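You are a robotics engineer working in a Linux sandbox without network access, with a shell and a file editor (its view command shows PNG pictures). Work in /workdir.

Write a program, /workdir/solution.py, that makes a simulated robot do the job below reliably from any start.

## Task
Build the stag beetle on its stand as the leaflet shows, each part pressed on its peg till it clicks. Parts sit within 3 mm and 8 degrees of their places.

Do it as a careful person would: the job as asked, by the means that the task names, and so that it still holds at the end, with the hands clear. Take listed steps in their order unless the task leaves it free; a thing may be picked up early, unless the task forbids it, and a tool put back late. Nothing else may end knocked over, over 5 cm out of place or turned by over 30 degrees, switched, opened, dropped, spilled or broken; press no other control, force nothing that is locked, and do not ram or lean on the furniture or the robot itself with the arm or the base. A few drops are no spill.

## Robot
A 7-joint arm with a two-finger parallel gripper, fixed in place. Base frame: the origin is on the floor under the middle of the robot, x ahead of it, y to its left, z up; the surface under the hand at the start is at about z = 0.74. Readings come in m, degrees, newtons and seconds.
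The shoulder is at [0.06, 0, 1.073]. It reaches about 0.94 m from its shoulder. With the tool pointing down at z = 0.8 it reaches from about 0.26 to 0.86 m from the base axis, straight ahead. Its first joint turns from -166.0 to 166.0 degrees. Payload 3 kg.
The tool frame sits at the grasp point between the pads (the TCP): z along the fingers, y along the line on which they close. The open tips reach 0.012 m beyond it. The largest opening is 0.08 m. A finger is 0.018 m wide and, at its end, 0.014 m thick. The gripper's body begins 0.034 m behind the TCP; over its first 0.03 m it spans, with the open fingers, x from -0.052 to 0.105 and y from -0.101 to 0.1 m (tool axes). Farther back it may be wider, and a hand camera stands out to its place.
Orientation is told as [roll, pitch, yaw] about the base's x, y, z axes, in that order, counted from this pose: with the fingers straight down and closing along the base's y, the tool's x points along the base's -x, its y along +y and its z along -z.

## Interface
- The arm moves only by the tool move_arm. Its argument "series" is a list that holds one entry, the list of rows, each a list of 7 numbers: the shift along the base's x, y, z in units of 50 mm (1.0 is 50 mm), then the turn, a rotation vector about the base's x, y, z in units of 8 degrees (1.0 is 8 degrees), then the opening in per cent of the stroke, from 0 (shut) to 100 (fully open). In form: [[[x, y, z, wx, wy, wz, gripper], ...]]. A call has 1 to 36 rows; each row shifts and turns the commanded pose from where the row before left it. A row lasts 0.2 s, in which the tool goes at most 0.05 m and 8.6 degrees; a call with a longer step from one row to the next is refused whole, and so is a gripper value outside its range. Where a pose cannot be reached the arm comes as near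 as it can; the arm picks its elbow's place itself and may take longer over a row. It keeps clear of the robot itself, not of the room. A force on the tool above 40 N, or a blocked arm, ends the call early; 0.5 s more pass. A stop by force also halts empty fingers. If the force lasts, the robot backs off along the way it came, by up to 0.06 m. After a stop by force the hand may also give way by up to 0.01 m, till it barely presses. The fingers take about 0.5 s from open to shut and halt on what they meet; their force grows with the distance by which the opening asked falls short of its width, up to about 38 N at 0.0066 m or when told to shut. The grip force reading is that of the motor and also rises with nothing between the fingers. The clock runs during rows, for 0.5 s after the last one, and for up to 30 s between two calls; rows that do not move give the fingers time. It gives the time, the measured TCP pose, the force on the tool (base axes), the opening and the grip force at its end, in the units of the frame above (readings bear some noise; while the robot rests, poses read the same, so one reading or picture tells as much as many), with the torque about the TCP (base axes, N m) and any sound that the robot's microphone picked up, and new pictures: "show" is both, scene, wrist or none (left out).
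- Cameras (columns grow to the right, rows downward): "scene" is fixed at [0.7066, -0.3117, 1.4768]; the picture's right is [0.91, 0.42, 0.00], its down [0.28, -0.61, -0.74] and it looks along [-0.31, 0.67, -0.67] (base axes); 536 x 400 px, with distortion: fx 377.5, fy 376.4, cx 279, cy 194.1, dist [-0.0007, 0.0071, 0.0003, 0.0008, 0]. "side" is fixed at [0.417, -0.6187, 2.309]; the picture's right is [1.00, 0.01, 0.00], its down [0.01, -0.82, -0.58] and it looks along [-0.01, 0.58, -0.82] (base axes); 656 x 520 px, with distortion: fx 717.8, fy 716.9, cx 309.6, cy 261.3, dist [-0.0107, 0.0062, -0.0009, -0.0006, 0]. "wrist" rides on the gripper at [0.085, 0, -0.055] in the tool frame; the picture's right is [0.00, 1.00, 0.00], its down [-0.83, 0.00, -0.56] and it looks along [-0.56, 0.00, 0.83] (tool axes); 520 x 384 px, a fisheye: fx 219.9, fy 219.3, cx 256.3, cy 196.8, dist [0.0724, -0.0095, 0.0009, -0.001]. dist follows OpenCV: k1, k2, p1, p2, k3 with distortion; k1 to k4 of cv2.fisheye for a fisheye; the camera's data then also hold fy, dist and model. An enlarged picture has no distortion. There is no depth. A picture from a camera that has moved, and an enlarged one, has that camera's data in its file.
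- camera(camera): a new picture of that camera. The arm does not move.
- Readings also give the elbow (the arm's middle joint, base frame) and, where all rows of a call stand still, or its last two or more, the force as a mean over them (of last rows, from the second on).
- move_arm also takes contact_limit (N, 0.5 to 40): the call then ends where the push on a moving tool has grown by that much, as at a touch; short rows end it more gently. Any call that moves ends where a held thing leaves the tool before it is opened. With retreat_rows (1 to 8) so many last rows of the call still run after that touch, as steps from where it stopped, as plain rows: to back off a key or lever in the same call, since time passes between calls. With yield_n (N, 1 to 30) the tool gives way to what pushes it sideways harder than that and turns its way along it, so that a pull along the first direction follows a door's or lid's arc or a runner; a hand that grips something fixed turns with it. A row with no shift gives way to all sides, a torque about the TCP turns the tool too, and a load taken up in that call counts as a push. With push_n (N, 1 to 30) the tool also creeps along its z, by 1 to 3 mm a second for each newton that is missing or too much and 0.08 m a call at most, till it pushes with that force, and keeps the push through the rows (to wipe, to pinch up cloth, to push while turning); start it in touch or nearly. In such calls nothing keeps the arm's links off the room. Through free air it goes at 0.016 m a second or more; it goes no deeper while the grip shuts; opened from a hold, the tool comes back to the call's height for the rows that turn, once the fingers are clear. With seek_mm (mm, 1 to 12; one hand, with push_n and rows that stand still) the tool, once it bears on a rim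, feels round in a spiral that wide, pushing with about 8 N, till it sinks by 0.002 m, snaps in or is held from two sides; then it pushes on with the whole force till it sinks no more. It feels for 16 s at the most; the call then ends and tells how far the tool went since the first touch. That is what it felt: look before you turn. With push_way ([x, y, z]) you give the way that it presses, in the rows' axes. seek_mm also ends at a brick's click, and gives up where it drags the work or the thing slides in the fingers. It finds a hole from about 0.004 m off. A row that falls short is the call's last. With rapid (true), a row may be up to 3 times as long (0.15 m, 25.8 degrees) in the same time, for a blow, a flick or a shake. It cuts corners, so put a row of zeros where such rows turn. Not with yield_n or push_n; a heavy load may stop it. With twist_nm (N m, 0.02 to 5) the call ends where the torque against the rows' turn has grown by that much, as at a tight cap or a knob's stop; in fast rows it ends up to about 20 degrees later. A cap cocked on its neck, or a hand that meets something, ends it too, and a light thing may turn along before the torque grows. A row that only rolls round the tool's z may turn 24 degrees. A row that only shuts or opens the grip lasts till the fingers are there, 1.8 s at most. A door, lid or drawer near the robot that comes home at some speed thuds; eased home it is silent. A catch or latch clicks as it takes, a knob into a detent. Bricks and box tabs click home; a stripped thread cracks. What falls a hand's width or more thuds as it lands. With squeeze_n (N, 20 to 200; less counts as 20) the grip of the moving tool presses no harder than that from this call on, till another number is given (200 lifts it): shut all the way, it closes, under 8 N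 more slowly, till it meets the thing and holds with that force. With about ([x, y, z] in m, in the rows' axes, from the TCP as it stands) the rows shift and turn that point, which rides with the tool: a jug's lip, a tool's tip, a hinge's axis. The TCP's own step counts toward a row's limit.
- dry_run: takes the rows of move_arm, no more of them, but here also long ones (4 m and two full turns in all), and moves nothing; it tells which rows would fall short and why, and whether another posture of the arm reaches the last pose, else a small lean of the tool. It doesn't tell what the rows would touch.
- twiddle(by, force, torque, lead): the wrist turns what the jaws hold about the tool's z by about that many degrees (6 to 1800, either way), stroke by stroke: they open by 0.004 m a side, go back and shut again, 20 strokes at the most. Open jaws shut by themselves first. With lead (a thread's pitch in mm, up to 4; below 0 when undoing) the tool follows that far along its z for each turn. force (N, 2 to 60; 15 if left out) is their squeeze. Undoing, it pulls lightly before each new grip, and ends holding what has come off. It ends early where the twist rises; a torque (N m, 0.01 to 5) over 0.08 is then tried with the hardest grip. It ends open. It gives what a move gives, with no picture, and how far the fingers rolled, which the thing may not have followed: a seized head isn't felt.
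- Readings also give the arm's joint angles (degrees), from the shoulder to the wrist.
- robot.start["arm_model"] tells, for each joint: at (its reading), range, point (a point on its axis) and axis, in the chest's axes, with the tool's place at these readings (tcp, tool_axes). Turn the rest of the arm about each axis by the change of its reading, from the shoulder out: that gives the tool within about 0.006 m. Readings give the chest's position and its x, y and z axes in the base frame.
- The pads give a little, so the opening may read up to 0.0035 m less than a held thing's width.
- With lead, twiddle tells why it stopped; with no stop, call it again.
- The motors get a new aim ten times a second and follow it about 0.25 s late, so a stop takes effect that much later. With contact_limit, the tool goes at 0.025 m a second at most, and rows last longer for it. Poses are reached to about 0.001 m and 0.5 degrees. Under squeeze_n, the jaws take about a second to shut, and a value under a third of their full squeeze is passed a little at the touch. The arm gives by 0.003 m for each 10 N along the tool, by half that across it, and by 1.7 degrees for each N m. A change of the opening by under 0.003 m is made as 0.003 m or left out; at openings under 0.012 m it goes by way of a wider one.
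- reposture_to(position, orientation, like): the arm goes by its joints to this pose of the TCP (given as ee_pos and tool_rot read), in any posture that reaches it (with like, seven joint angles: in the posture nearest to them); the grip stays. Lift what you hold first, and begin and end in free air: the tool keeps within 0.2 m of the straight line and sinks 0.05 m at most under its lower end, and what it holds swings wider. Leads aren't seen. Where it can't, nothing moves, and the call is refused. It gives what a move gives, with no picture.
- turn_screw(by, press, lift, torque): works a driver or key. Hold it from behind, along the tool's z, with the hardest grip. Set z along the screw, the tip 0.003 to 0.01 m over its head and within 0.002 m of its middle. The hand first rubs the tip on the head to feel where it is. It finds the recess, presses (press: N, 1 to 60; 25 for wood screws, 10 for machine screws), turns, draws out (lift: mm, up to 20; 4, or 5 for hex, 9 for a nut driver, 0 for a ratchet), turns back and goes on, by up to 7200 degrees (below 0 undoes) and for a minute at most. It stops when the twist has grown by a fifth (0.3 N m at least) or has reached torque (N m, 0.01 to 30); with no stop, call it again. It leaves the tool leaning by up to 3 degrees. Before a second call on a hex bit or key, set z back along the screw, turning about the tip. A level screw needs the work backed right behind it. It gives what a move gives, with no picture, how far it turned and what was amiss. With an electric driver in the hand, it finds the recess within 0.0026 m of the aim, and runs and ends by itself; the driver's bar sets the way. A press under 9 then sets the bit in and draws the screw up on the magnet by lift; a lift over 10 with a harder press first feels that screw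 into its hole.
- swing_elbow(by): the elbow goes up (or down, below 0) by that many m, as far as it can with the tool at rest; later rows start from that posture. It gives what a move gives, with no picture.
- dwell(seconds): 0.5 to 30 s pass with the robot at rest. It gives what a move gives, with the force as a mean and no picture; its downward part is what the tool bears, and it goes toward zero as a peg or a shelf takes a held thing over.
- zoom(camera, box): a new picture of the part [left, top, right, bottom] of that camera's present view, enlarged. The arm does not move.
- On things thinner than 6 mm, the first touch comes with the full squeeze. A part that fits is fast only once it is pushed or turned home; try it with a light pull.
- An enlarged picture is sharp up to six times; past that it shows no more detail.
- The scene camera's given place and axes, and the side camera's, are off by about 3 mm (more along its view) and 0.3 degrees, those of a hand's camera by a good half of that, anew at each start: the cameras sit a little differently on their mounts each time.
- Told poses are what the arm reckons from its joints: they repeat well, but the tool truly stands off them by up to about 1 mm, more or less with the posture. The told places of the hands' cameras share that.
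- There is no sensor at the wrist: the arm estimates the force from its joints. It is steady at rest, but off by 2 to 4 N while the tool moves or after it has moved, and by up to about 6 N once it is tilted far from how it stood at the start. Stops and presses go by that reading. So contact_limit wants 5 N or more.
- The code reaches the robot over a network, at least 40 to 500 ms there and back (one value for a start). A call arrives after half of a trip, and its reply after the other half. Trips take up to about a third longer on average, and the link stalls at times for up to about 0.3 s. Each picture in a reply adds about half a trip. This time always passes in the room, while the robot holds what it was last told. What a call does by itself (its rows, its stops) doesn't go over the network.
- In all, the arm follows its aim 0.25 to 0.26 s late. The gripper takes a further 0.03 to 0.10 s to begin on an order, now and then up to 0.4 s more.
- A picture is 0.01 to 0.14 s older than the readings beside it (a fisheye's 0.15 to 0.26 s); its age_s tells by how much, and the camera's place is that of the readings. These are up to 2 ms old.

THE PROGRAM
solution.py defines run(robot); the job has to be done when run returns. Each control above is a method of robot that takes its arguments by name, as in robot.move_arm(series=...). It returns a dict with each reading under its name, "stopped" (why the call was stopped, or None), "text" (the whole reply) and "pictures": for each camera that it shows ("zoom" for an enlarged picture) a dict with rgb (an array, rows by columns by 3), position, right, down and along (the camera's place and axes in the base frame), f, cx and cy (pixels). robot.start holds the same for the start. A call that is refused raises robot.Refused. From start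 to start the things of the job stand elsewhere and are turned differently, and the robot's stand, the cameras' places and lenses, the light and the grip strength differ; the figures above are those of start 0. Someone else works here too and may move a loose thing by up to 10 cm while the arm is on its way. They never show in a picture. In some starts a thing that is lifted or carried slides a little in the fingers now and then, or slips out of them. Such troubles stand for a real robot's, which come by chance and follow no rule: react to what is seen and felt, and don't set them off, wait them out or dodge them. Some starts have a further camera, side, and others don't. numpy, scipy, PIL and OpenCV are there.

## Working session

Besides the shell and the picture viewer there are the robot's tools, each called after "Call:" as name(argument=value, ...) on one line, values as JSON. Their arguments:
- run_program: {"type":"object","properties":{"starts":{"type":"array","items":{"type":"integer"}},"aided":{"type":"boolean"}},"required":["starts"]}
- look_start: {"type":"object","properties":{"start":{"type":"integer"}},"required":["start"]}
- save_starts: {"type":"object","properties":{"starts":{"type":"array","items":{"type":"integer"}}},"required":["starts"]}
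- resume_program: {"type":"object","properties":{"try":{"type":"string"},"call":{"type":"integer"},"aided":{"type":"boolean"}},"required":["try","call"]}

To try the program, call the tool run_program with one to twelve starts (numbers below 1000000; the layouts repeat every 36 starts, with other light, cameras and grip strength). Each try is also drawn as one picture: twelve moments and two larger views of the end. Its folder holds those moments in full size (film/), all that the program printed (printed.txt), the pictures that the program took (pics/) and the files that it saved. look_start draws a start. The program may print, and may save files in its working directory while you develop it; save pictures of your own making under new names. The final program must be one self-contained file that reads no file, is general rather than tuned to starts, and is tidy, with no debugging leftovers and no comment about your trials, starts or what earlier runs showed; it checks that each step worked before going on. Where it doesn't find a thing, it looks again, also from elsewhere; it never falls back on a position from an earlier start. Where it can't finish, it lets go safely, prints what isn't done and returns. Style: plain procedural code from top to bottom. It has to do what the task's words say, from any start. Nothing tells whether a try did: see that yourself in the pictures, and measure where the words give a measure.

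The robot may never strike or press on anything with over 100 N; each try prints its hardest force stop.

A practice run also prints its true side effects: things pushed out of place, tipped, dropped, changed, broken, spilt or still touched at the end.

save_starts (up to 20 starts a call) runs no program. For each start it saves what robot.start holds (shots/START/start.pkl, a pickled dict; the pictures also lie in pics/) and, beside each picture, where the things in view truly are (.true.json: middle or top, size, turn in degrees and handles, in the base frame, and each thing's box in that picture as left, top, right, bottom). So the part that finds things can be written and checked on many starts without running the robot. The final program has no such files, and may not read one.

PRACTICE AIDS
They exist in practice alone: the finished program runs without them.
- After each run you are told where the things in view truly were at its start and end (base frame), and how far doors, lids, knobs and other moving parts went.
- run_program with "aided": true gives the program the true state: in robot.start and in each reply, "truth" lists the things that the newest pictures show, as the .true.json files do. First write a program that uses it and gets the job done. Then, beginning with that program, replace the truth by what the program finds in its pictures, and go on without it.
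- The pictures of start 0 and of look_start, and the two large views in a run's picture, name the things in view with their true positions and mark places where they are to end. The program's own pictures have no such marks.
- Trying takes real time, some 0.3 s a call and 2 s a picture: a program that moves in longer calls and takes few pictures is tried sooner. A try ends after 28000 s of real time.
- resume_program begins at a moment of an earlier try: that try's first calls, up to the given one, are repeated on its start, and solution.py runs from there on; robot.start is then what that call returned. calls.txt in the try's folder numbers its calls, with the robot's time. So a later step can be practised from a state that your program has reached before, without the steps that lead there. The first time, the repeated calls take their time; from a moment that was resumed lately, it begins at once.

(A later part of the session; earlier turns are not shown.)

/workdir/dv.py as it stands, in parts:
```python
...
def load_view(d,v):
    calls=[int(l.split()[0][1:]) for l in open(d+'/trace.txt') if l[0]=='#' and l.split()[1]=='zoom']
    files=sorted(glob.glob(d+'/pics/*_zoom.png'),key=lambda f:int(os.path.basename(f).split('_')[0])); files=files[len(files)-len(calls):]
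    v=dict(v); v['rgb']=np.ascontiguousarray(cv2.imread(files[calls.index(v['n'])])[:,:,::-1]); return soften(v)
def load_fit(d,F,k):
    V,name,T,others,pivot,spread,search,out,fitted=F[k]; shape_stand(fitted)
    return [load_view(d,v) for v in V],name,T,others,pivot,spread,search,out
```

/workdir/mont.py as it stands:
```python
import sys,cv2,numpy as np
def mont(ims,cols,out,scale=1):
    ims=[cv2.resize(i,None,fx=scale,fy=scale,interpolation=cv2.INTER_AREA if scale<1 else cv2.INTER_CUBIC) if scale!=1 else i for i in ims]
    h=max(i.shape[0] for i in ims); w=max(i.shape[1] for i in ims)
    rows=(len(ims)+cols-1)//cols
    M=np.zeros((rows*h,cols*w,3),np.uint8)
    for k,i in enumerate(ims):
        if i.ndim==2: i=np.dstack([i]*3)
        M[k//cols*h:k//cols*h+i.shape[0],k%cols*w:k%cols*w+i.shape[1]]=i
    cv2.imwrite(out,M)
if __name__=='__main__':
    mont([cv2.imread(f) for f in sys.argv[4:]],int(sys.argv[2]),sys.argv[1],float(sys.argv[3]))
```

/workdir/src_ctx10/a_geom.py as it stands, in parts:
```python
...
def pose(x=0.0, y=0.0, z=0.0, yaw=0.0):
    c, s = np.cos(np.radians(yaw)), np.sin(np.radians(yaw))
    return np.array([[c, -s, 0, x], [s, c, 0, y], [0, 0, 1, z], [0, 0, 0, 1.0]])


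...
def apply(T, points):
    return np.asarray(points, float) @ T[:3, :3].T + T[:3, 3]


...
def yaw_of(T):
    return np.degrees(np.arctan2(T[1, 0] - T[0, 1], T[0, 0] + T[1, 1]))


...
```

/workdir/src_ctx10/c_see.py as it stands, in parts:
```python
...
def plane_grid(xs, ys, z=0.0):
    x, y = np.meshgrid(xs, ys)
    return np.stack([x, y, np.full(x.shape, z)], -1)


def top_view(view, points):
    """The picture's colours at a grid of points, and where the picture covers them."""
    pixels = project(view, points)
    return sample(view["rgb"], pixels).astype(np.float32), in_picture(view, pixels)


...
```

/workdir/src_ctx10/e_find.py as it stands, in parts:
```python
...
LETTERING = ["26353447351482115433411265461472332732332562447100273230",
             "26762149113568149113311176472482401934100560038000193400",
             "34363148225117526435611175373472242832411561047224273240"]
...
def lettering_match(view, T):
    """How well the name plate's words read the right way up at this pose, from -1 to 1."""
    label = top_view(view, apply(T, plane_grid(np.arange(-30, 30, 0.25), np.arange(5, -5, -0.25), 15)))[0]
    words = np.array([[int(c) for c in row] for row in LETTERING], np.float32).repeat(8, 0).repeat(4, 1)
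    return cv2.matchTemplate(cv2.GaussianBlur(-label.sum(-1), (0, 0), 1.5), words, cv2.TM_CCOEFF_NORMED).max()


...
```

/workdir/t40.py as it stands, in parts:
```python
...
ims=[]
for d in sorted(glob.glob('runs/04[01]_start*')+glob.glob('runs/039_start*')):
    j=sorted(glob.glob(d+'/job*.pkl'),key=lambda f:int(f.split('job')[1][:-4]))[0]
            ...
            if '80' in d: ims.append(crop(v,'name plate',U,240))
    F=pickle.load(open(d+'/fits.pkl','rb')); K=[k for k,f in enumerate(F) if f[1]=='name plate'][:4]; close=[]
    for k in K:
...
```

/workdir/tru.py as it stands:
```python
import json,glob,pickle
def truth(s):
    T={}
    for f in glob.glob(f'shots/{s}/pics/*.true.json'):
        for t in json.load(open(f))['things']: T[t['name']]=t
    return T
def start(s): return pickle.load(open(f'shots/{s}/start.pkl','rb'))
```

Call:
run_program(starts=[83,84,87,89,90,91], aided=true)

```text
start 83: the program ran to its end; ended at 1295 s after 600 calls; force stops 0; side effects: none; picture: runs/044_start83/film.png
truly, at the start (base frame, m): beetle stand middle [0.401, 0.433, 0.762], turned -49.0 degrees; beetle abdomen middle [0.66, 0.154, 0.751], turned -33.0 degrees; beetle thorax middle [0.046, 0.643, 0.759], turned -29.0 degrees; neck shield middle [0.727, 0.269, 0.754], turned 43.0 degrees; beetle head middle [0.327, 0.792, 0.752], turned 148.0 degrees; name plate middle [0.516, 0.158, 0.747], turned -79.0 degrees; left front leg middle [0.326, 0.544, 0.746], turned -32.0 degrees; left middle leg middle [0.171, 0.566, 0.746], turned -63.0 degrees; left hind leg middle [0.223, 0.47, 0.746], turned -75.0 degrees; left jaw middle [0.258, 0.621, 0.746], turned -48.0 degrees; left feeler middle [0.259, 0.71, 0.746], turned -50.0 degrees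; left wing middle [0.382, 0.631, 0.745], turned -57.0 degrees; left wing case middle [0.131, 0.727, 0.748], turned -80.0 degrees; right front leg middle [0.509, 0.355, 0.746], turned -47.0 degrees; right middle leg middle [0.831, 0.274, 0.746], turned 35.0 degrees; right hind leg middle [0.439, 0.274, 0.746], turned -138.0 degrees
truly, at the end (base frame, m): beetle stand middle [0.398, 0.431, 0.762], turned -49.0 degrees; beetle abdomen middle [0.36, 0.399, 0.787], turned -50.0 degrees; beetle thorax middle [0.403, 0.436, 0.796], turned -50.0 degrees; neck shield middle [0.435, 0.463, 0.79], turned -50.0 degrees; beetle head middle [0.461, 0.485, 0.788], turned -49.0 degrees; name plate middle [0.324, 0.368, 0.766], turned -49.0 degrees; left front leg middle [0.425, 0.524, 0.782], turned -49.0 degrees; left middle leg middle [0.352, 0.477, 0.782], turned -49.0 degrees; left hind leg middle [0.325, 0.435, 0.782], turned -49.0 degrees; left jaw middle [0.48, 0.527, 0.782], turned -50.0 degrees; left feeler middle [0.444, 0.524, 0.782], turned -49.0 degrees; left wing middle [0.338, 0.468, 0.8], turned -50.0 degrees; left wing case middle [0.38, 0.496, 0.814], turned -50.0 degrees; right front leg middle [0.494, 0.444, 0.782], turned -49.0 degrees; right middle leg middle [0.435, 0.378, 0.782], turned -50.0 degrees; right hind leg middle [0.389, 0.358, 0.782], turned -51.0 degrees
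The beetle is built.

start 84: the program ran to its end; ended at 1193 s after 563 calls; force stops 0; side effects: none; picture: runs/044_start84/film.png
truly, at the start (base frame, m): beetle stand middle [0.453, 0.066, 0.762], turned -85.0 degrees; beetle abdomen middle [0.498, -0.336, 0.751], turned -140.0 degrees; beetle thorax middle [0.411, 0.51, 0.759], turned 170.0 degrees; neck shield middle [0.344, -0.216, 0.754], turned -69.0 degrees; beetle head middle [0.531, 0.486, 0.752], turned -33.0 degrees; name plate middle [0.424, -0.368, 0.747], turned 80.0 degrees; left front leg middle [0.523, 0.215, 0.746], turned -75.0 degrees; left middle leg middle [0.439, 0.362, 0.746], turned -92.0 degrees; left hind leg middle [0.388, 0.249, 0.746], turned -119.0 degrees; left jaw middle [0.35, 0.407, 0.746], turned 164.0 degrees; left feeler middle [0.522, 0.318, 0.746], turned -86.0 degrees; left wing middle [0.624, 0.245, 0.745], turned -102.0 degrees; left wing case middle [0.628, 0.396, 0.748], turned 168.0 degrees; right front leg middle [0.511, -0.059, 0.746], turned -92.0 degrees; right middle leg middle [0.441, -0.209, 0.746], turned -77.0 degrees; right hind leg middle [0.395, -0.078, 0.746], turned -54.0 degrees
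truly, at the end (base frame, m): beetle stand middle [0.452, 0.067, 0.762], turned -85.0 degrees; beetle abdomen middle [0.403, 0.063, 0.787], turned -85.0 degrees; beetle thorax middle [0.459, 0.068, 0.796], turned -85.0 degrees; neck shield middle [0.5, 0.071, 0.79], turned -86.0 degrees; beetle head middle [0.535, 0.074, 0.788], turned -86.0 degrees; name plate middle [0.355, 0.059, 0.766], turned -85.0 degrees; left front leg middle [0.529, 0.127, 0.782], turned -85.0 degrees; left middle leg middle [0.442, 0.131, 0.782], turned -85.0 degrees; left hind leg middle [0.395, 0.114, 0.782], turned -85.0 degrees; left jaw middle [0.575, 0.097, 0.782], turned -86.0 degrees; left feeler middle [0.544, 0.115, 0.782], turned -85.0 degrees; left wing middle [0.425, 0.133, 0.8], turned -85.0 degrees; left wing case middle [0.476, 0.13, 0.814], turned -86.0 degrees; right front leg middle [0.538, 0.021, 0.782], turned -85.0 degrees; right middle leg middle [0.452, 0.002, 0.782], turned -85.0 degrees; right hind leg middle [0.403, 0.012, 0.782], turned -86.0 degrees
The beetle is built.

start 87: the program ran to its end; ended at 1251 s after 601 calls; force stops 1, the hardest at 50 N; side effects: none; picture: runs/044_start87/film.png
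truly, at the start (base frame, m): beetle stand middle [0.385, 0.471, 0.762], turned -48.0 degrees; beetle abdomen middle [0.629, 0.161, 0.751], turned -21.0 degrees; beetle thorax middle [0.046, 0.639, 0.759], turned 119.0 degrees; neck shield middle [0.681, 0.276, 0.754], turned -39.0 degrees; beetle head middle [0.003, 0.717, 0.752], turned 41.0 degrees; name plate middle [0.536, 0.136, 0.747], turned -42.0 degrees; left front leg middle [0.307, 0.611, 0.746], turned -55.0 degrees; left middle leg middle [0.138, 0.544, 0.746], turned -40.0 degrees; left hind leg middle [0.187, 0.506, 0.746], turned -75.0 degrees; left jaw middle [0.231, 0.658, 0.746], turned -41.0 degrees; left feeler middle [0.16, 0.677, 0.746], turned -22.0 degrees; left wing middle [0.286, 0.812, 0.745], turned -151.0 degrees; left wing case middle [0.139, 0.797, 0.748], turned 30.0 degrees; right front leg middle [0.484, 0.403, 0.746], turned -47.0 degrees; right middle leg middle [0.495, 0.251, 0.746], turned -38.0 degrees; right hind leg middle [0.405, 0.295, 0.746], turned -9.0 degrees
truly, at the end (base frame, m): beetle stand middle [0.362, 0.45, 0.762], turned -48.0 degrees; beetle abdomen middle [0.326, 0.417, 0.787], turned -48.0 degrees; beetle thorax middle [0.368, 0.455, 0.796], turned -47.0 degrees; neck shield middle [0.398, 0.483, 0.79], turned -47.0 degrees; beetle head middle [0.424, 0.506, 0.788], turned -48.0 degrees; name plate middle [0.291, 0.385, 0.766], turned -48.0 degrees; left front leg middle [0.387, 0.544, 0.782], turned -48.0 degrees; left middle leg middle [0.315, 0.494, 0.782], turned -47.0 degrees; left hind leg middle [0.289, 0.452, 0.782], turned -47.0 degrees; left jaw middle [0.442, 0.549, 0.782], turned -48.0 degrees; left feeler middle [0.406, 0.545, 0.782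], turned -48.0 degrees; left wing middle [0.301, 0.484, 0.8], turned -47.0 degrees; left wing case middle [0.342, 0.514, 0.814], turned -47.0 degrees; right front leg middle [0.459, 0.466, 0.782], turned -47.0 degrees; right middle leg middle [0.402, 0.399, 0.782], turned -48.0 degrees; right hind leg middle [0.358, 0.377, 0.782], turned -48.0 degrees
The beetle is built.

start 89: the program ran to its end; ended at 1267 s after 537 calls; force stops 0; side effects: none; picture: runs/044_start89/film.png
truly, at the start (base frame, m): beetle stand middle [0.377, 0.414, 0.762], turned -50.0 degrees; beetle abdomen middle [0.679, 0.156, 0.751], turned 50.0 degrees; beetle thorax middle [0.074, 0.618, 0.759], turned -135.0 degrees; neck shield middle [0.77, 0.229, 0.754], turned -147.0 degrees; beetle head middle [0.016, 0.659, 0.752], turned -143.0 degrees; name plate middle [0.597, 0.09, 0.747], turned -116.0 degrees; left front leg middle [0.287, 0.586, 0.746], turned 46.0 degrees; left middle leg middle [0.175, 0.568, 0.746], turned -50.0 degrees; left hind leg middle [0.223, 0.47, 0.746], turned -75.0 degrees; left jaw middle [0.168, 0.761, 0.746], turned 62.0 degrees; left feeler middle [0.233, 0.685, 0.746], turned -45.0 degrees; left wing middle [0.352, 0.65, 0.745], turned -42.0 degrees; left wing case middle [0.288, 0.792, 0.748], turned -156.0 degrees; right front leg middle [0.527, 0.355, 0.746], turned -46.0 degrees; right middle leg middle [0.563, 0.212, 0.746], turned -31.0 degrees; right hind leg middle [0.451, 0.245, 0.746], turned -14.0 degrees
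truly, at the end (base frame, m): beetle stand middle [0.375, 0.413, 0.762], turned -50.0 degrees; beetle abdomen middle [0.338, 0.382, 0.787], turned -50.0 degrees; beetle thorax middle [0.381, 0.418, 0.796], turned -50.0 degrees; neck shield middle [0.412, 0.444, 0.79], turned -50.0 degrees; beetle head middle [0.439, 0.467, 0.788], turned -50.0 degrees; name plate middle [0.301, 0.351, 0.766], turned -50.0 degrees; left front leg middle [0.404, 0.506, 0.782], turned -50.0 degrees; left middle leg middle [0.33, 0.46, 0.782], turned -50.0 degrees; left hind leg middle [0.302, 0.418, 0.782], turned -50.0 degrees; left jaw middle [0.459, 0.509, 0.782], turned -50.0 degrees; left feeler middle [0.423, 0.506, 0.782], turned -50.0 degrees; left wing middle [0.315, 0.451, 0.8], turned -50.0 degrees; left wing case middle [0.358, 0.478, 0.814], turned -50.0 degrees; right front leg middle [0.472, 0.425, 0.782], turned -50.0 degrees; right middle leg middle [0.412, 0.36, 0.782], turned -51.0 degrees; right hind leg middle [0.367, 0.34, 0.782], turned -50.0 degrees
The beetle is built.

start 90: the program ran to its end; ended at 1170 s after 573 calls; force stops 0; side effects: none; picture: runs/044_start90/film.png
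truly, at the start (base frame, m): beetle stand middle [0.256, 0.442, 0.762], turned -46.0 degrees; beetle abdomen middle [0.651, 0.315, 0.751], turned 31.0 degrees; beetle thorax middle [-0.025, 0.708, 0.759], turned 132.0 degrees; neck shield middle [0.621, 0.218, 0.754], turned -77.0 degrees; beetle head middle [0.096, 0.845, 0.752], turned -172.0 degrees; name plate middle [0.43, 0.085, 0.747], turned -41.0 degrees; left front leg middle [0.173, 0.544, 0.746], turned -37.0 degrees; left middle leg middle [0.013, 0.532, 0.746], turned -60.0 degrees; left hind leg middle [0.081, 0.47, 0.746], turned -75.0 degrees; left jaw middle [-0.091, 0.662, 0.746], turned -114.0 degrees; left feeler middle [0.072, 0.619, 0.746], turned -45.0 degrees; left wing middle [0.204, 0.639, 0.745], turned -46.0 degrees; left wing case middle [0.146, 0.751, 0.748], turned 56.0 degrees; right front leg middle [0.387, 0.35, 0.746], turned -34.0 degrees; right middle leg middle [0.42, 0.197, 0.746], turned -43.0 degrees; right hind leg middle [0.291, 0.267, 0.746], turned -9.0 degrees
truly, at the end (base frame, m): beetle stand middle [0.254, 0.44, 0.762], turned -46.0 degrees; beetle abdomen middle [0.219, 0.406, 0.787], turned -47.0 degrees; beetle thorax middle [0.26, 0.445, 0.796], turned -47.0 degrees; neck shield middle [0.29, 0.474, 0.79], turned -46.0 degrees; beetle head middle [0.315, 0.498, 0.788], turned -46.0 degrees; name plate middle [0.185, 0.373, 0.766], turned -46.0 degrees; left front leg middle [0.277, 0.535, 0.782], turned -46.0 degrees; left middle leg middle [0.206, 0.483, 0.782], turned -46.0 degrees; left hind leg middle [0.181, 0.44, 0.782], turned -46.0 degrees; left jaw middle [0.331, 0.541, 0.782], turned -46.0 degrees; left feeler middle [0.296, 0.536, 0.782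], turned -46.0 degrees; left wing middle [0.193, 0.474, 0.8], turned -47.0 degrees; left wing case middle [0.233, 0.504, 0.814], turned -46.0 degrees; right front leg middle [0.35, 0.458, 0.782], turned -46.0 degrees; right middle leg middle [0.295, 0.39, 0.782], turned -47.0 degrees; right hind leg middle [0.251, 0.367, 0.782], turned -47.0 degrees
The beetle is built.

start 91: the program ran to its end; ended at 1259 s after 601 calls; force stops 0; side effects: none; picture: runs/044_start91/film.png
truly, at the start (base frame, m): beetle stand middle [0.299, 0.504, 0.762], turned -45.0 degrees; beetle abdomen middle [0.566, 0.319, 0.751], turned -71.0 degrees; beetle thorax middle [-0.038, 0.695, 0.759], turned -26.0 degrees; neck shield middle [0.627, 0.388, 0.754], turned -2.0 degrees; beetle head middle [0.081, 0.82, 0.752], turned 133.0 degrees; name plate middle [0.602, 0.175, 0.747], turned 45.0 degrees; left front leg middle [0.242, 0.619, 0.746], turned -40.0 degrees; left middle leg middle [0.057, 0.617, 0.746], turned -50.0 degrees; left hind leg middle [0.152, 0.541, 0.746], turned -75.0 degrees; left jaw middle [0.19, 0.691, 0.746], turned -43.0 degrees; left feeler middle [0.146, 0.749, 0.746], turned -39.0 degrees; left wing middle [0.304, 0.699, 0.745], turned -41.0 degrees; left wing case middle [0.205, 0.837, 0.748], turned 49.0 degrees; right front leg middle [0.439, 0.426, 0.746], turned -47.0 degrees; right middle leg middle [0.495, 0.257, 0.746], turned -35.0 degrees; right hind leg middle [0.371, 0.326, 0.746], turned -12.0 degrees
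truly, at the end (base frame, m): beetle stand middle [0.299, 0.503, 0.762], turned -45.0 degrees; beetle abdomen middle [0.265, 0.468, 0.787], turned -44.0 degrees; beetle thorax middle [0.305, 0.508, 0.796], turned -46.0 degrees; neck shield middle [0.334, 0.538, 0.79], turned -45.0 degrees; beetle head middle [0.358, 0.562, 0.788], turned -43.0 degrees; name plate middle [0.602, 0.175, 0.747], turned 45.0 degrees; left front leg middle [0.32, 0.598, 0.782], turned -45.0 degrees; left middle leg middle [0.25, 0.545, 0.782], turned -45.0 degrees; left hind leg middle [0.226, 0.501, 0.782], turned -44.0 degrees; left jaw middle [0.374, 0.606, 0.782], turned -45.0 degrees; left feeler middle [0.339, 0.6, 0.782], turned -45.0 degrees; left wing middle [0.249, 0.659, 0.745], turned -40.0 degrees; left wing case middle [0.205, 0.837, 0.748], turned 49.0 degrees; right front leg middle [0.395, 0.523, 0.782], turned -45.0 degrees; right middle leg middle [0.342, 0.454, 0.782], turned -45.0 degrees; right hind leg middle [0.298, 0.43, 0.782], turned -45.0 degrees
Not fitted: name plate, left wing, right wing, left wing case, right wing case
```

```bash
cd /workdir; for s in 83 84 87 89 90 91; do echo "--- $s"; python3 tr.py runs/044_start$s | cut -c1-700; done
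```

```text
--- 83
survey True [] table 739.28 corr [0.2, -1.6, -1.7] [-0.13, -0.08, 0.06]
left middle leg #83: take(left front leg h164 l8) relocate left front leg True |95 drag(left wing h-1 l0) relocate left wing True |103 take(h180 l0) rel[0.1,0.0,4.7] | snap20
left front leg #168: take(left wing h180 l8) relocate left wing True |180 take(h180 l0) rel[-0.5,-0.2,3.9] | snap26
right front leg #207: take(h65 l0) TRAVEL FAILED TRAVEL FAILED seek right front leg 0.96 at[480.0,355.0,745.0] tilt0 truth(479,355,746,-46,0) look HOLD FAILED relocate right front leg True |217 drag(h-1 l0) relocate right front leg True |225 take(h0 l8) rel[-0.3,-0.2,3.2] | snap25
left wing #479: take(h175 l0) rel[0.6,-0.3,3.9] #496:contact@set_in_place |498 snap21
end real1494s
--- 84
survey True [] table 740.14 corr [-0.1, -1.4, 1.3] [-0.1, -0.08, 0.24]
left front leg #131: drag(right jaw h-1 l0) relocate right jaw True |139 take(right jaw h56 l0) relocate right jaw True |151 drag(left wing h-1 l0) relocate left wing True |159 take(h180 l8) rel[-0.0,-0.2,4.0] | snap23
right front leg #186: drag(right wing h-1 l0) relocate right wing True |194 take(h65 l0) relocate right front leg True |206 take(h0 l16) rel[-0.3,-0.1,3.8] | snap20
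head #386: take(h0 l0) #402:contact@wiggle_down rel[0.2,0.8,6.6] snap13 |
name plate #430: take(h0 l16) relocate name plate True |442 take(h270 l0) rel[-0.5,1.0,1.1] snap15 |
left wing #463: take(h355 l24) rel[-0.3,-0.3,3.7] #480:contact@set_in_place |482 snap23
end real1233s
--- 87
survey True [] table 739.16 corr [0.0, -0.3, 2.2] [-0.22, -0.02, 0.14]
left hind leg #30: take(stand h90 l0) take(h180 l0) rel[0.1,-0.2,3.4] | snap25
right hind leg #66: take(h0 l16) rel[-0.4,0.3,3.2] #82: the force on the tool passed its@rise |83 snap26
right middle leg #120: take(h0 l0) rel[0.0,0.1,5.8] rel[0.1,-0.0,6.0] rel[0.3,0.2,6.0] rel[-0.1,-0.1,6.0] LOWER FAILED |167 take(h0 l0) rel[-0.2,-0.1,5.4] | snap24
right front leg #222: drag(right wing h-1 l0) relocate right wing True |230 take(h16 l16) relocate right front leg True |242 take(h0 l0) rel[0.1,0.0,3.4] | snap26
head #426: take(h0 l0) #441:contact@wiggle_down rel[0.3,0.1,6.5] snap15 |
name plate #473: take(h90 l0) #488:contact@wiggle_down rel[-1.6,0.6,1.4] snap18 |
left wing #496: take(h175 l-16) rel[0.5,0.1,2.8] #512:contact@set_in_place |514 snap26
right wing #523: take(h5 l24) rel[0.0,-0.2,3.5] #540:contact@set_in_place |542 snap21
end real1287s
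--- 89
survey True [] table 739.98 corr [-0.6, -1.0, 1.7] [-0.05, 0.05, -0.28]
head #359: take(h0 l0) #374:contact@wiggle_down rel[-0.1,0.3,6.8] snap14 |
end real1349s
--- 90
survey True [] table 739.04 corr [-0.9, -1.5, 0.9] [-0.26, -0.01, -0.05]
left middle leg #83: take(left front leg h164 l0) relocate left front leg True |95 drag(left wing h-1 l0) relocate left wing True |103 take(h180 l0) rel[-0.4,0.2,5.3] | snap22
right front leg #183: drag(right wing h-1 l0) #188:contact@drag relocate right wing True |191 take(h0 l8) rel[0.3,0.2,3.2] | snap24
abdomen #350: take(h0 l0) relocate abdomen True |362 take(h90 l0) rel[-0.1,1.1,1.5] snap15 |
head #383: take(h90 l32) relocate head True |397 take(h180 l0) #411:contact@wiggle_down rel[-0.1,0.5,6.3] snap13 |
left wing #462: take(h175 l8) rel[0.4,0.1,4.4] #478:contact@set_in_place |480 snap24
right wing #488: take(h5 l40) rel[-0.2,-0.3,3.8] #504:contact@set_in_place |506 snap24
end real1229s
--- 91
survey True [] table 739.7 corr [-1.2, -0.6, 1.4] [0.13, 0.05, 0.12]
left front leg #135: relocate left wing False take(h115 l8) relocate left front leg True |147 relocate left wing False take(h180 l-8) rel[-0.5,-0.2,3.3] | snap20
right front leg #174: drag(right wing h-1 l0) relocate right wing True |182 take(h0 l16) TRAVEL FAILED seek right front leg 1.00 at[354.0,378.0,746.0] tilt0 truth(354,378,746,-38,0) look HOLD FAILED |194 take(h0 l8) rel[-0.1,-0.2,3.0]p8 | snap23
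left jaw #221: relocate left wing False take(h90 l0) rel[-0.5,-0.3,3.5] | snap24
name plate #431: take(h270 l0) look HOLD FAILED |437 take(h90 l0) look HOLD FAILED |445 take(h270 l0) look HOLD FAILED |451 take(h90 l0) look HOLD FAILED |459 take(h270 l0) look HOLD FAILED |465 take(h90 l0) look HOLD FAILED |473 take(h270 l0) look HOLD FAILED |479 take(h90 l0) look HOLD FAILED |487 take(h270 l0) look HOLD FAILED |493 take(h90 l0) look HOLD FAILED |501 take(h270 l0) look HOLD FAILED |507 take(h90 l0) look HOLD FAILED |515 take(h270 l0) look HOLD FAILED |521 take(h90 l0) look HOLD FAILED |529 take(h270 l0) look HOLD FAILED |535 take(h90 l0) look HOLD FAILED |543 take(h270 l0) look HOLD FAILED |549 take(h90 l0) look HOLD FAILED |557 take(h270 l0) look HOLD FAILED |563 take(h90
end real1374s
```

```bash
cd /workdir && python3 tr.py runs/044_start87 72 90 -f; python3 tr.py runs/044_start87 128 145; python3 tr.py runs/044_start91 431 450 -f
```

```text
#72  take_hold<pick_up r1 t158 p[379,347.9,760.5] F[2,-1,2] w12.9
#73  pick_up<work_on r2 t159 p[378.9,347.4,772.8] F[2,-0,0] w12.9 [right hind leg (405,296,758,-10,0)]
#74  travel<lower_onto_peg r15 t164 p[372.2,436,840.9] F[2,-0,-0] w12.9 q[58,20,-5,129,36,32,69] [right hind leg (360,380,826,-49,0)]
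    fit19 right hind leg [0.66,0.47,0] [-0,0,0.8] share 0.88
    hold 0.88
    fit20 stand [-0.45,-0.7,0] [0,0,-0] share 0.86
    sight True rel[-0.5,1,45][-0.3,0.2,-0.7] grip[0.7,-0,0.3][0,-0.4,0.7]
#76  lower_onto_peg<set_in_place r4 c8 t166 p[372,434.8,809.3] F[2,0,1] w12.9 [right hind leg (360,378,794,-48,1)]
    fit21 right hind leg [0.45,0.42,0] [-0,-0,-0.1] share 0.93
    hold 0.93
    fit22 stand [-0.03,0.43,-0] [-0,0,-0] share 0.94
    sight True rel[-0.1,0.3,13.5][0.3,-0.1,-0] grip[1.2,0.4,0.3][0,-0.4,0.6]
    fit23 stand [0.06,-0.07,-0.14] [0,0,-0] share 0.94
    fit24 stand [0.04,-0.07,-0] [0,0,0] share 0.94
#78  wiggle_down<lower_onto_peg r4 c6 t169 p[371.5,434.1,806.7] F[2,2,1] w12.9 [right hind leg (359,378,791,-48,1)]
#79  wiggle_down<lower_onto_peg r3 c6 t170 p[371.5,434.2,806.8] F[2,2,2] w12.9
#80  wiggle_down<lower_onto_peg r30 c12 t177 p[371.8,434.7,798.9] F[0,-1,2] w12.9 [right hind leg (360,378,784,-48,0)]
    fit25 right hind leg [-0.07,0.24,-0] [0,-0,-0.2] share 0.90
    hold 0.90
    fit26 stand [0.24,0.14,0] [-0,0,0.1] share 0.91
    sight True rel[-0.4,0.3,3.2][0.3,-0,0.1] grip[1.1,0.6,0.3][0,-0.4,0.4]
#82  rise<set_in_place r1 t178 p[371.8,434.2,799] F[-1,-2,3] w17.9 STOP stopped in row 1: the force on the tool passed its limit at 50 N (the 
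#83  rise<set_in_place r4 t180 p[371.6,433.9,831.1] F[0,-1,-2] w17.9
== right hind leg real231s lost[] call83
    fit27 stand [0.21,0.35,0] [-0,0,0] share 0.93
    fit28 right hind leg [0.2,0.03,1.29] [-0.3,-0.6,-0] share 0.93
#85  travel<press_with_fingertips r5 t182 p[373.2,434.7,822.5] F[-0,-1,0] w0.0 q[73,24,-18,129,15,28,90]
#86  press_with_fingertips<fasten r3 c8 t184 p[373.2,434.6,806.3] F[1,-1,3] w0.0
#87  press<press_with_fingertips r11 c30 t186 p[372.6,434.7,800.2] F[-3,-3,14] w0.0
#88  press<press_with_fingertips r5 c30 t188 p[372.6,434.7,800.1] F[-4,-5,19] w0.0
#89  press<press_with_fingertips r5 c30 t190 p[372.6,434.8,800] F[-3,-4,23] w0.0
#90  press<press_with_fingertips r5 c30 t192 p[372.1,434.5,799.3] F[-2,-4,26] w0.0 HEARD snap [right hind leg (360,378,782,-48,0)]
#128  travel<lower_onto_peg r21 t273 p[390.7,450.4,838.8] F[-0,-0,1] w12.9 q[72,24,-17,125,14,32,91] [right middle leg (405,400,827,-48,0)]
    hold 0.81
    sight True rel[0.3,0.3,45.6][-0.3,0.1,0.2] grip[-0.4,0.6,-0.5][0.1,-0.1,0.2]
#130  lower_onto_peg<set_in_place r4 c8 t276 p[390.2,450.7,805.7] F[0,-1,1] w12.9 [right middle leg (404,400,794,-48,0)]
    hold 0.81
    sight True rel[0.2,0.2,12.5][0.1,0.2,0.4] grip[-0.9,0.5,-0.5][0.1,-0.1,-0.5]
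#132  wiggle_down<lower_onto_peg r3 c6 t278 p[389.4,450.9,805] F[0,-2,1] w12.9
#133  wiggle_down<lower_onto_peg r3 c6 t280 p[390.3,450.6,804.1] F[1,-1,2] w12.9 [right middle leg (404,400,792,-49,0)]
#134  wiggle_down<lower_onto_peg r29 c12 t286 p[389.5,450.7,799.1] F[1,-1,8] w12.9 [right middle leg (404,400,788,-49,0)]
    hold 0.81
    sight True rel[0,0.1,5.8][0,0.2,-0] grip[-0.8,0.9,-0.5][0.1,-0.1,-0.6]
#136  lower_onto_peg<set_in_place r6 t288 p[388.6,450.7,837.5] F[-0,-1,0] w12.9 [right middle leg (403,400,826,-49,0)]
    hold 0.83
    sight True rel[-1.2,-0.9,44.2][0.1,0.2,-0.6] grip[-0.6,0.6,-0.5][0.1,-0.1,-0.1]
#138  lower_onto_peg<set_in_place r4 c8 t291 p[389.7,451,805.9] F[1,-1,1] w12.9 [right middle leg (404,401,794,-49,0)]
    hold 0.80
    sight True rel[-0.4,0.1,12.6][0.1,0.2,0.1] grip[-0.8,0.4,-0.5][0.1,-0.1,-0.8]
#140  wiggle_down<lower_onto_peg r3 c6 t294 p[390,451,804.9] F[-0,-1,1] w12.9
#141  wiggle_down<lower_onto_peg r3 c6 t296 p[389.6,449.8,803.9] F[0,-1,1] w12.9 [right middle leg (403,399,792,-49,0)]
#142  wiggle_down<lower_onto_peg r3 c6 t297 p[390.1,451.1,802.7] F[1,-2,1] w12.9 [right middle leg (404,401,791,-49,0)]
#143  wiggle_down<lower_onto_peg r29 c12 t303 p[389.6,450.5,799.3] F[1,-2,6] w12.9 [right middle leg (404,400,788,-49,0)]
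    hold 0.80
    sight True rel[0.1,-0,6][0,0.2,-0.2] grip[-0.9,0.7,-0.5][0.1,-0.1,-0.9]
#145  lower_onto_peg<set_in_place r6 t306 p[389.5,451.1,837.6] F[1,-2,3] w12.9 [right middle leg (403,401,826,-49,0)]
    fit190 stand [-0.18,0.15,0] [-0,0,0.1] share 0.78
    fit191 neck shield [-0.33,-0.03,0] [0,-0,0.6] share 0.87
== name plate real1226s lost[] call431
  take_hold: name plate (0, 0, 270.0) lean0 cost10 at[430, -50, 7]
#432  travel<close_in r21 t1015 p[601.5,175.2,808.6] F[1,3,-2] w72.6 q[41,30,-21,121,22,30,48]
    fit192 name plate [-0.4,-0.16,-0] [0,0,-0.2] share 0.86
#434  rise<back_off r1 t1016 p[601.5,175.2,808.6] F[1,3,-2] w72.6
#435  rise<back_off r5 t1018 p[601.3,175,858.8] F[1,3,-3] w72.6
#436  travel<look_at r7 t1020 p[637.7,137,938.2] F[-0,-0,-2] w72.6 q[25,26,-20,102,30,72,36]
  look_over lost []
  HOLD FAILED
== name plate real1232s lost[] call437
  take_hold: name plate (0, 0, 90.0) lean0 cost0 at[430, -51, 8]
#438  travel<close_in r10 t1024 p[601.3,174.7,810] F[-1,3,-1] w72.6 q[42,31,-23,121,23,31,47]
    fit193 name plate [0.51,-0.21,0] [0,0,-0.3] share 0.86
#440  close_in<take_hold r4 c8 t1027 p[601.1,174,771.2] F[0,4,-1] w72.6
    fit194 name plate [0.22,-0.68,-0.99] [0,0,0] share 0.92
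    fit195 name plate [-0.22,0.03,0] [0,0,0.1] share 0.97
#442  rise<back_off r1 t1028 p[601.2,174,771.2] F[0,4,-1] w72.6
#443  rise<back_off r5 t1030 p[601.2,174.2,821.1] F[1,3,-2] w72.6
#444  travel<look_at r8 t1032 p[638.2,135.7,938.6] F[0,3,-1] w72.6 q[25,26,-20,102,30,72,36]
  look_over lost []
  HOLD FAILED
== name plate real1239s lost[] call445
  take_hold: name plate (0, 0, 270.0) lean0 cost10 at[430, -51, 7]
#446  travel<close_in r10 t1035 p[600.6,175.3,809.1] F[-0,2,-1] w72.6 q[42,30,-23,122,23,31,47]
    fit196 name plate [0.35,-0.36,-0] [0,0,-0.1] share 0.86
#448  rise<back_off r1 t1036 p[600.6,175.2,809.2] F[-0,2,-1] w72.6
#449  rise<back_off r5 t1038 p[600.4,175,859.5] F[0,3,-3] w72.6
#450  travel<look_at r7 t1040 p[638.1,136.5,937.6] F[-0,1,-1] w72.6 q[26,27,-22,101,31,73,36]
```

```bash
cd /workdir && sed -n 80,84p runs/044_start87/calls.txt | cut -c1-600; cat > t45.py <<'E'
exec(open('dv.py').read())
d=sys.argv[1]; F=pickle.load(open(d+'/fits.pkl','rb')); ims=[]
for k in sys.argv[2:]:
    V,name,T,others,pivot,spread,search,out=load_fit(d,F,int(k))
    for v in V[-1:]:
        row=[]
        for U in (out,out@pose(yaw=180)):
            label=top_view(v, apply(U, plane_grid(np.arange(-33, 33, 0.125), np.arange(9, -9, -0.125), 15)))[0]
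            im=np.ascontiguousarray(label[:,:,::-1].clip(0,255).astype(np.uint8)); cv2.putText(im,f'{k} yaw{yaw_of(U):.0f} {lettering_match(v,U):.2f}',(2,12),0,.5,(0,0,255)); row.append(im)
        ims.append(np.hstack(row))
cv2.imwrite('v/a.png',np.vstack(ims))
E
python3 t45.py runs/044_start91 192 193 195 196
```

```text
80 176.6 s move_arm
81 176.8 s zoom
82 178.0 s move_arm
83 179.6 s move_arm
84 179.8 s zoom
```

View /workdir/v/a.png

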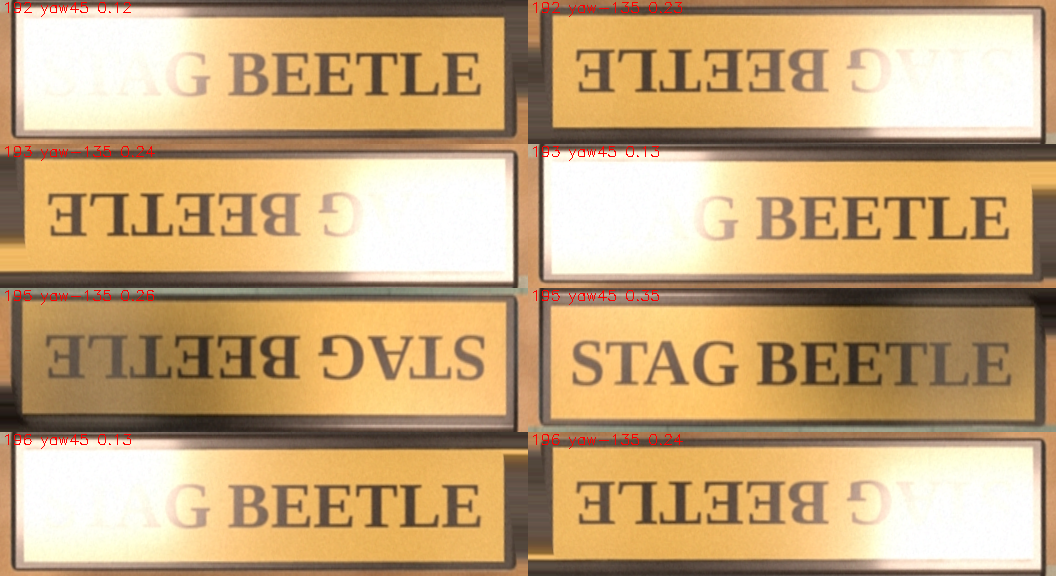

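```bash
cd /workdir && cat > t46.py <<'E'
exec(open('dv.py').read())
if not os.path.exists('labels.pkl'):
    out=[]
    for d in sorted(glob.glob('runs/04[0124]_start*')+glob.glob('runs/039_start*')):
        try: F=pickle.load(open(d+'/fits.pkl','rb'))
        except Exception: continue
        seen=set()
        for k,f in enumerate(F):
            if f[1]=='name plate' and f[0][-1]['n'] not in seen and abs(f[7][2,3]-740)<4 and len(seen)<5:
                seen.add(f[0][-1]['n']); v=load_view(d,f[0][-1]); T=f[7]
                out.append((d,k,[top_view(v, apply(U, plane_grid(np.arange(-30, 30, 0.25), np.arange(5, -5, -0.25), 15)))[0] for U in (T,T@pose(yaw=180))]))
    pickle.dump(out,open('labels.pkl','wb'))
L=pickle.load(open('labels.pkl','rb'))
words = np.array([[int(c) for c in row] for row in LETTERING], np.float32).repeat(8, 0).repeat(4, 1)
def old(label): return cv2.matchTemplate(cv2.GaussianBlur(-label.sum(-1), (0, 0), 1.5), words, cv2.TM_CCOEFF_NORMED).max()
def new(label):
    light=label.sum(-1)
    ink=1-light/cv2.morphologyEx(light,cv2.MORPH_CLOSE,np.ones((9,9)))
    return cv2.matchTemplate(cv2.GaussianBlur(ink, (0, 0), 1.5), words, cv2.TM_CCOEFF_NORMED).max()
for d,k,(a,b) in L: print(d[5:],k,'old %.2f %.2f new %.2f %.2f'%(old(a),old(b),new(a),new(b)))
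E
python3 t46.py
```

```text
039_start63 206 old 0.75 0.24 new 0.77 0.23
039_start63 207 old 0.72 0.24 new 0.76 0.23
039_start67 192 old 0.37 -0.05 new 0.57 0.09
039_start67 193 old 0.58 0.06 new 0.74 0.26
040_start72 195 old 0.72 0.27 new 0.75 0.24
040_start72 196 old 0.67 0.27 new 0.75 0.25
040_start75 194 old 0.71 0.28 new 0.76 0.25
040_start75 195 old 0.65 0.29 new 0.75 0.26
040_start76 203 old 0.75 0.18 new 0.76 0.22
040_start76 204 old 0.73 0.14 new 0.77 0.23
041_start77 200 old 0.78 0.22 new 0.77 0.24
041_start77 201 old 0.76 0.19 new 0.78 0.24
041_start77 207 old 0.78 0.20 new 0.77 0.24
041_start77 208 old 0.71 0.16 new 0.75 0.23
041_start77 216 old 0.75 0.24 new 0.77 0.24
041_start78 194 old 0.66 0.27 new 0.76 0.22
041_start78 195 old 0.51 -0.03 new 0.66 0.25
041_start78 197 old 0.26 0.12 new 0.25 0.13
041_start78 198 old 0.09 0.14 new 0.15 0.12
041_start79 215 old 0.58 0.25 new 0.71 0.24
041_start79 216 old 0.47 0.24 new 0.68 0.21
041_start79 218 old 0.76 0.24 new 0.77 0.24
041_start79 219 old 0.74 0.22 new 0.75 0.26
041_start80 194 old 0.25 0.75 new 0.24 0.76
041_start80 195 old 0.22 0.73 new 0.24 0.76
042_start80 197 old 0.74 0.26 new 0.76 0.25
042_start80 198 old 0.70 0.25 new 0.72 0.25
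042_start81 194 old 0.17 0.11 new 0.14 0.13
042_start81 195 old 0.15 0.12 new 0.13 0.15
042_start81 197 old 0.21 0.27 new 0.20 0.27
042_start81 198 old 0.20 0.73 new 0.23 0.72
042_start81 199 old 0.17 0.09 new 0.13 0.10
042_start82 192 old 0.19 -0.06 new 0.45 0.15
042_start82 193 old 0.65 0.09 new 0.76 0.21
042_start82 195 old 0.78 0.21 new 0.76 0.24
042_start82 196 old 0.74 0.17 new 0.77 0.25
042_start86 201 old 0.76 0.19 new 0.77 0.24
042_start86 202 old 0.73 0.24 new 0.76 0.25
044_start83 201 old 0.77 0.22 new 0.76 0.23
044_start83 202 old 0.73 0.20 new 0.77 0.23
044_start84 197 old 0.14 0.11 new 0.15 0.13
044_start84 198 old 0.15 0.17 new 0.17 0.12
044_start84 200 old 0.70 0.27 new 0.77 0.24
044_start84 201 old 0.68 0.23 new 0.75 0.24
044_start87 226 old 0.75 0.24 new 0.77 0.23
044_start87 227 old 0.68 0.23 new 0.75 0.23
044_start89 188 old 0.75 0.18 new 0.76 0.22
044_start89 189 old 0.67 0.10 new 0.76 0.24
044_start90 197 old 0.77 0.24 new 0.78 0.23
044_start90 198 old 0.72 0.22 new 0.77 0.24
044_start91 192 old 0.12 0.23 new 0.44 0.24
044_start91 193 old 0.24 0.13 new 0.24 0.43
044_start91 194 old 0.26 0.33 new 0.24 0.68
044_start91 196 old 0.13 0.24 new 0.44 0.24
044_start91 197 old 0.24 0.16 new 0.24 0.44
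```

```bash
cd /workdir && grep -h "passed its limit" runs/0[34]*/trace.txt | cut -c1-190; grep -l "passed its limit" runs/0[34]*/trace.txt; cat src/b_shapes.py | sed -n 1,186p | cut -c1-150 | grep -n -i "peg" | head -30
```

```text
#260  take_hold<pick_up r1 t544 p[619.7,179.5,756.0] F[-3.0,-0.0,3.0] w11.5 STOP stopped in row 1: the force on the tool passed its limit at 40 N (the 
#486  travel<views_around r6 t910 p[370.8,636.9,922.9] F[-2.0,-1.0,4.0] w0.0 q[57,52,19,61,-32,88,-33] STOP stopped in row 4: the force on the tool passed its limit at 90 N (the 
#548  travel<views_around r6 t1007 p[755.1,236.8,932.1] F[3.0,-0.0,1.0] w74.3 q[1,38,24,90,-38,47,-109] STOP stopped in row 5: the force on the tool passed its limit at 67 N (the 
#159  press<press_with_fingertips r5 c30 t504 p[485.0,141.5,798.8] F[-4.0,-0.0,26.0] w0.0 HEARD snap STOP stopped in row 4: the force on the tool passed its limit at 40 N (the 
#348  drag<relocate r3 t1019 p[500.1,11.4,763.5] F[0.0,1.0,2.0] w0.0 STOP stopped in row 3: the force on the tool passed its limit at 40 N (the 
#64  press<press_with_fingertips r5 c30 t119 p[484.6,140.8,798.9] F[-2.0,-2.0,29.0] w0.0 HEARD snap STOP stopped in row 5: the force on the tool passed its limit at 40 N (the 
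#451  press<lower_onto_peg r5 c30 t1008 p[423.1,174.2,774.9] F[1.0,1.0,-0.0] w63.1 STOP stopped in row 2: the force on the tool passed its limit at 42 N (the  [name plate (423,175,767,90,0)]
#515  press<press_with_fingertips r2 t1119 p[425.5,173.9,785.6] F[1.0,0.0,1.0] w0.0 STOP stopped in row 2: the force on the tool passed its limit at 40 N (the 
#82  rise<set_in_place r1 t178 p[371.8,434.2,799.0] F[-1.0,-2.0,3.0] w17.9 STOP stopped in row 1: the force on the tool passed its limit at 50 N (the 
runs/030_start4/trace.txt
runs/035_start70/trace.txt
runs/040_start79/trace.txt
runs/041_start79/trace.txt
runs/041_start80/trace.txt
runs/044_start87/trace.txt
23:def peg(x, y, sx, sy, z0, z1):
72:LIMB_PEGS = {"hind leg": ("blue", 20, -4), "middle leg": ("yellow", 20, 20), "front leg": ("red", 20, 51),
74:BODY_PEGS = {"abdomen": -42, "thorax": 8, "neck shield": 51, "head": 76}
114:    + [("tan", peg(x, -11.1, 6, 6, 18, 27.2)) for x in (-12, 12)]
115:    + [("rust", peg(x, 14, 6, 6, 29.5, 38.7)) for x in (-12, 12)],
136:          ("white", peg(0, -95, 16, 6, 18, 24.5))]
137:         + [(colour, peg(s * x, y, 6, 6, DECK, DECK + 9)) for colour, x, y in LIMB_PEGS.values() for s in (-1, 1)]
138:         + [("white", peg(0, y, 8, 10, DECK, DECK + 8)) for y in BODY_PEGS.values()])
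167:SEATS = {"name plate": pose(0, -95, 18), **{name: pose(0, y, DECK) for name, y in BODY_PEGS.items()}}
169:               **{kind: (x, y, DECK) for kind, (_, x, y) in LIMB_PEGS.items()}}
```

```bash
cd /workdir && cat x_rel.py; cat sf.py; python3 sf.py runs/044_start87 25 26 27
```

```text
def _run(robot):
    job = begin(robot); _J["job"] = job
    note(job, robot.start); job["aim"] = job["tool"]; job["opening"] = 0
    seat = job["poses"]["stand"] @ SEATS["right feeler"]
    def shot(): photograph(job, disc(apply(seat, (5, 5, 8)), 45))
    shot(); move(job, [], 23, rest=1); shot()
    for k in range(4):
        move(job, [backed(job["aim"], 4)]); shot()
# sf.py rundir fit numbers (a+b = same picture) -> v/a.png
exec(open('dv.py').read())
d=sys.argv[1]; F=pickle.load(open(d+'/fits.pkl','rb')); ims=[]
for a in sys.argv[2:]:
    im=None
    for k,col in zip(a.split('+'),((255,255,0),(0,255,255))):
        V,name,T,others,pivot,spread,search,out=load_fit(d,F,int(k)); im=draw(V[-1],[(name,out)],others,im,col)
    cv2.putText(im,a,(2,14),0,.5,(0,0,255)); ims.append(im)
mont(ims,min(3,len(ims)) if len(ims)!=4 else 2,'v/a.png')
```

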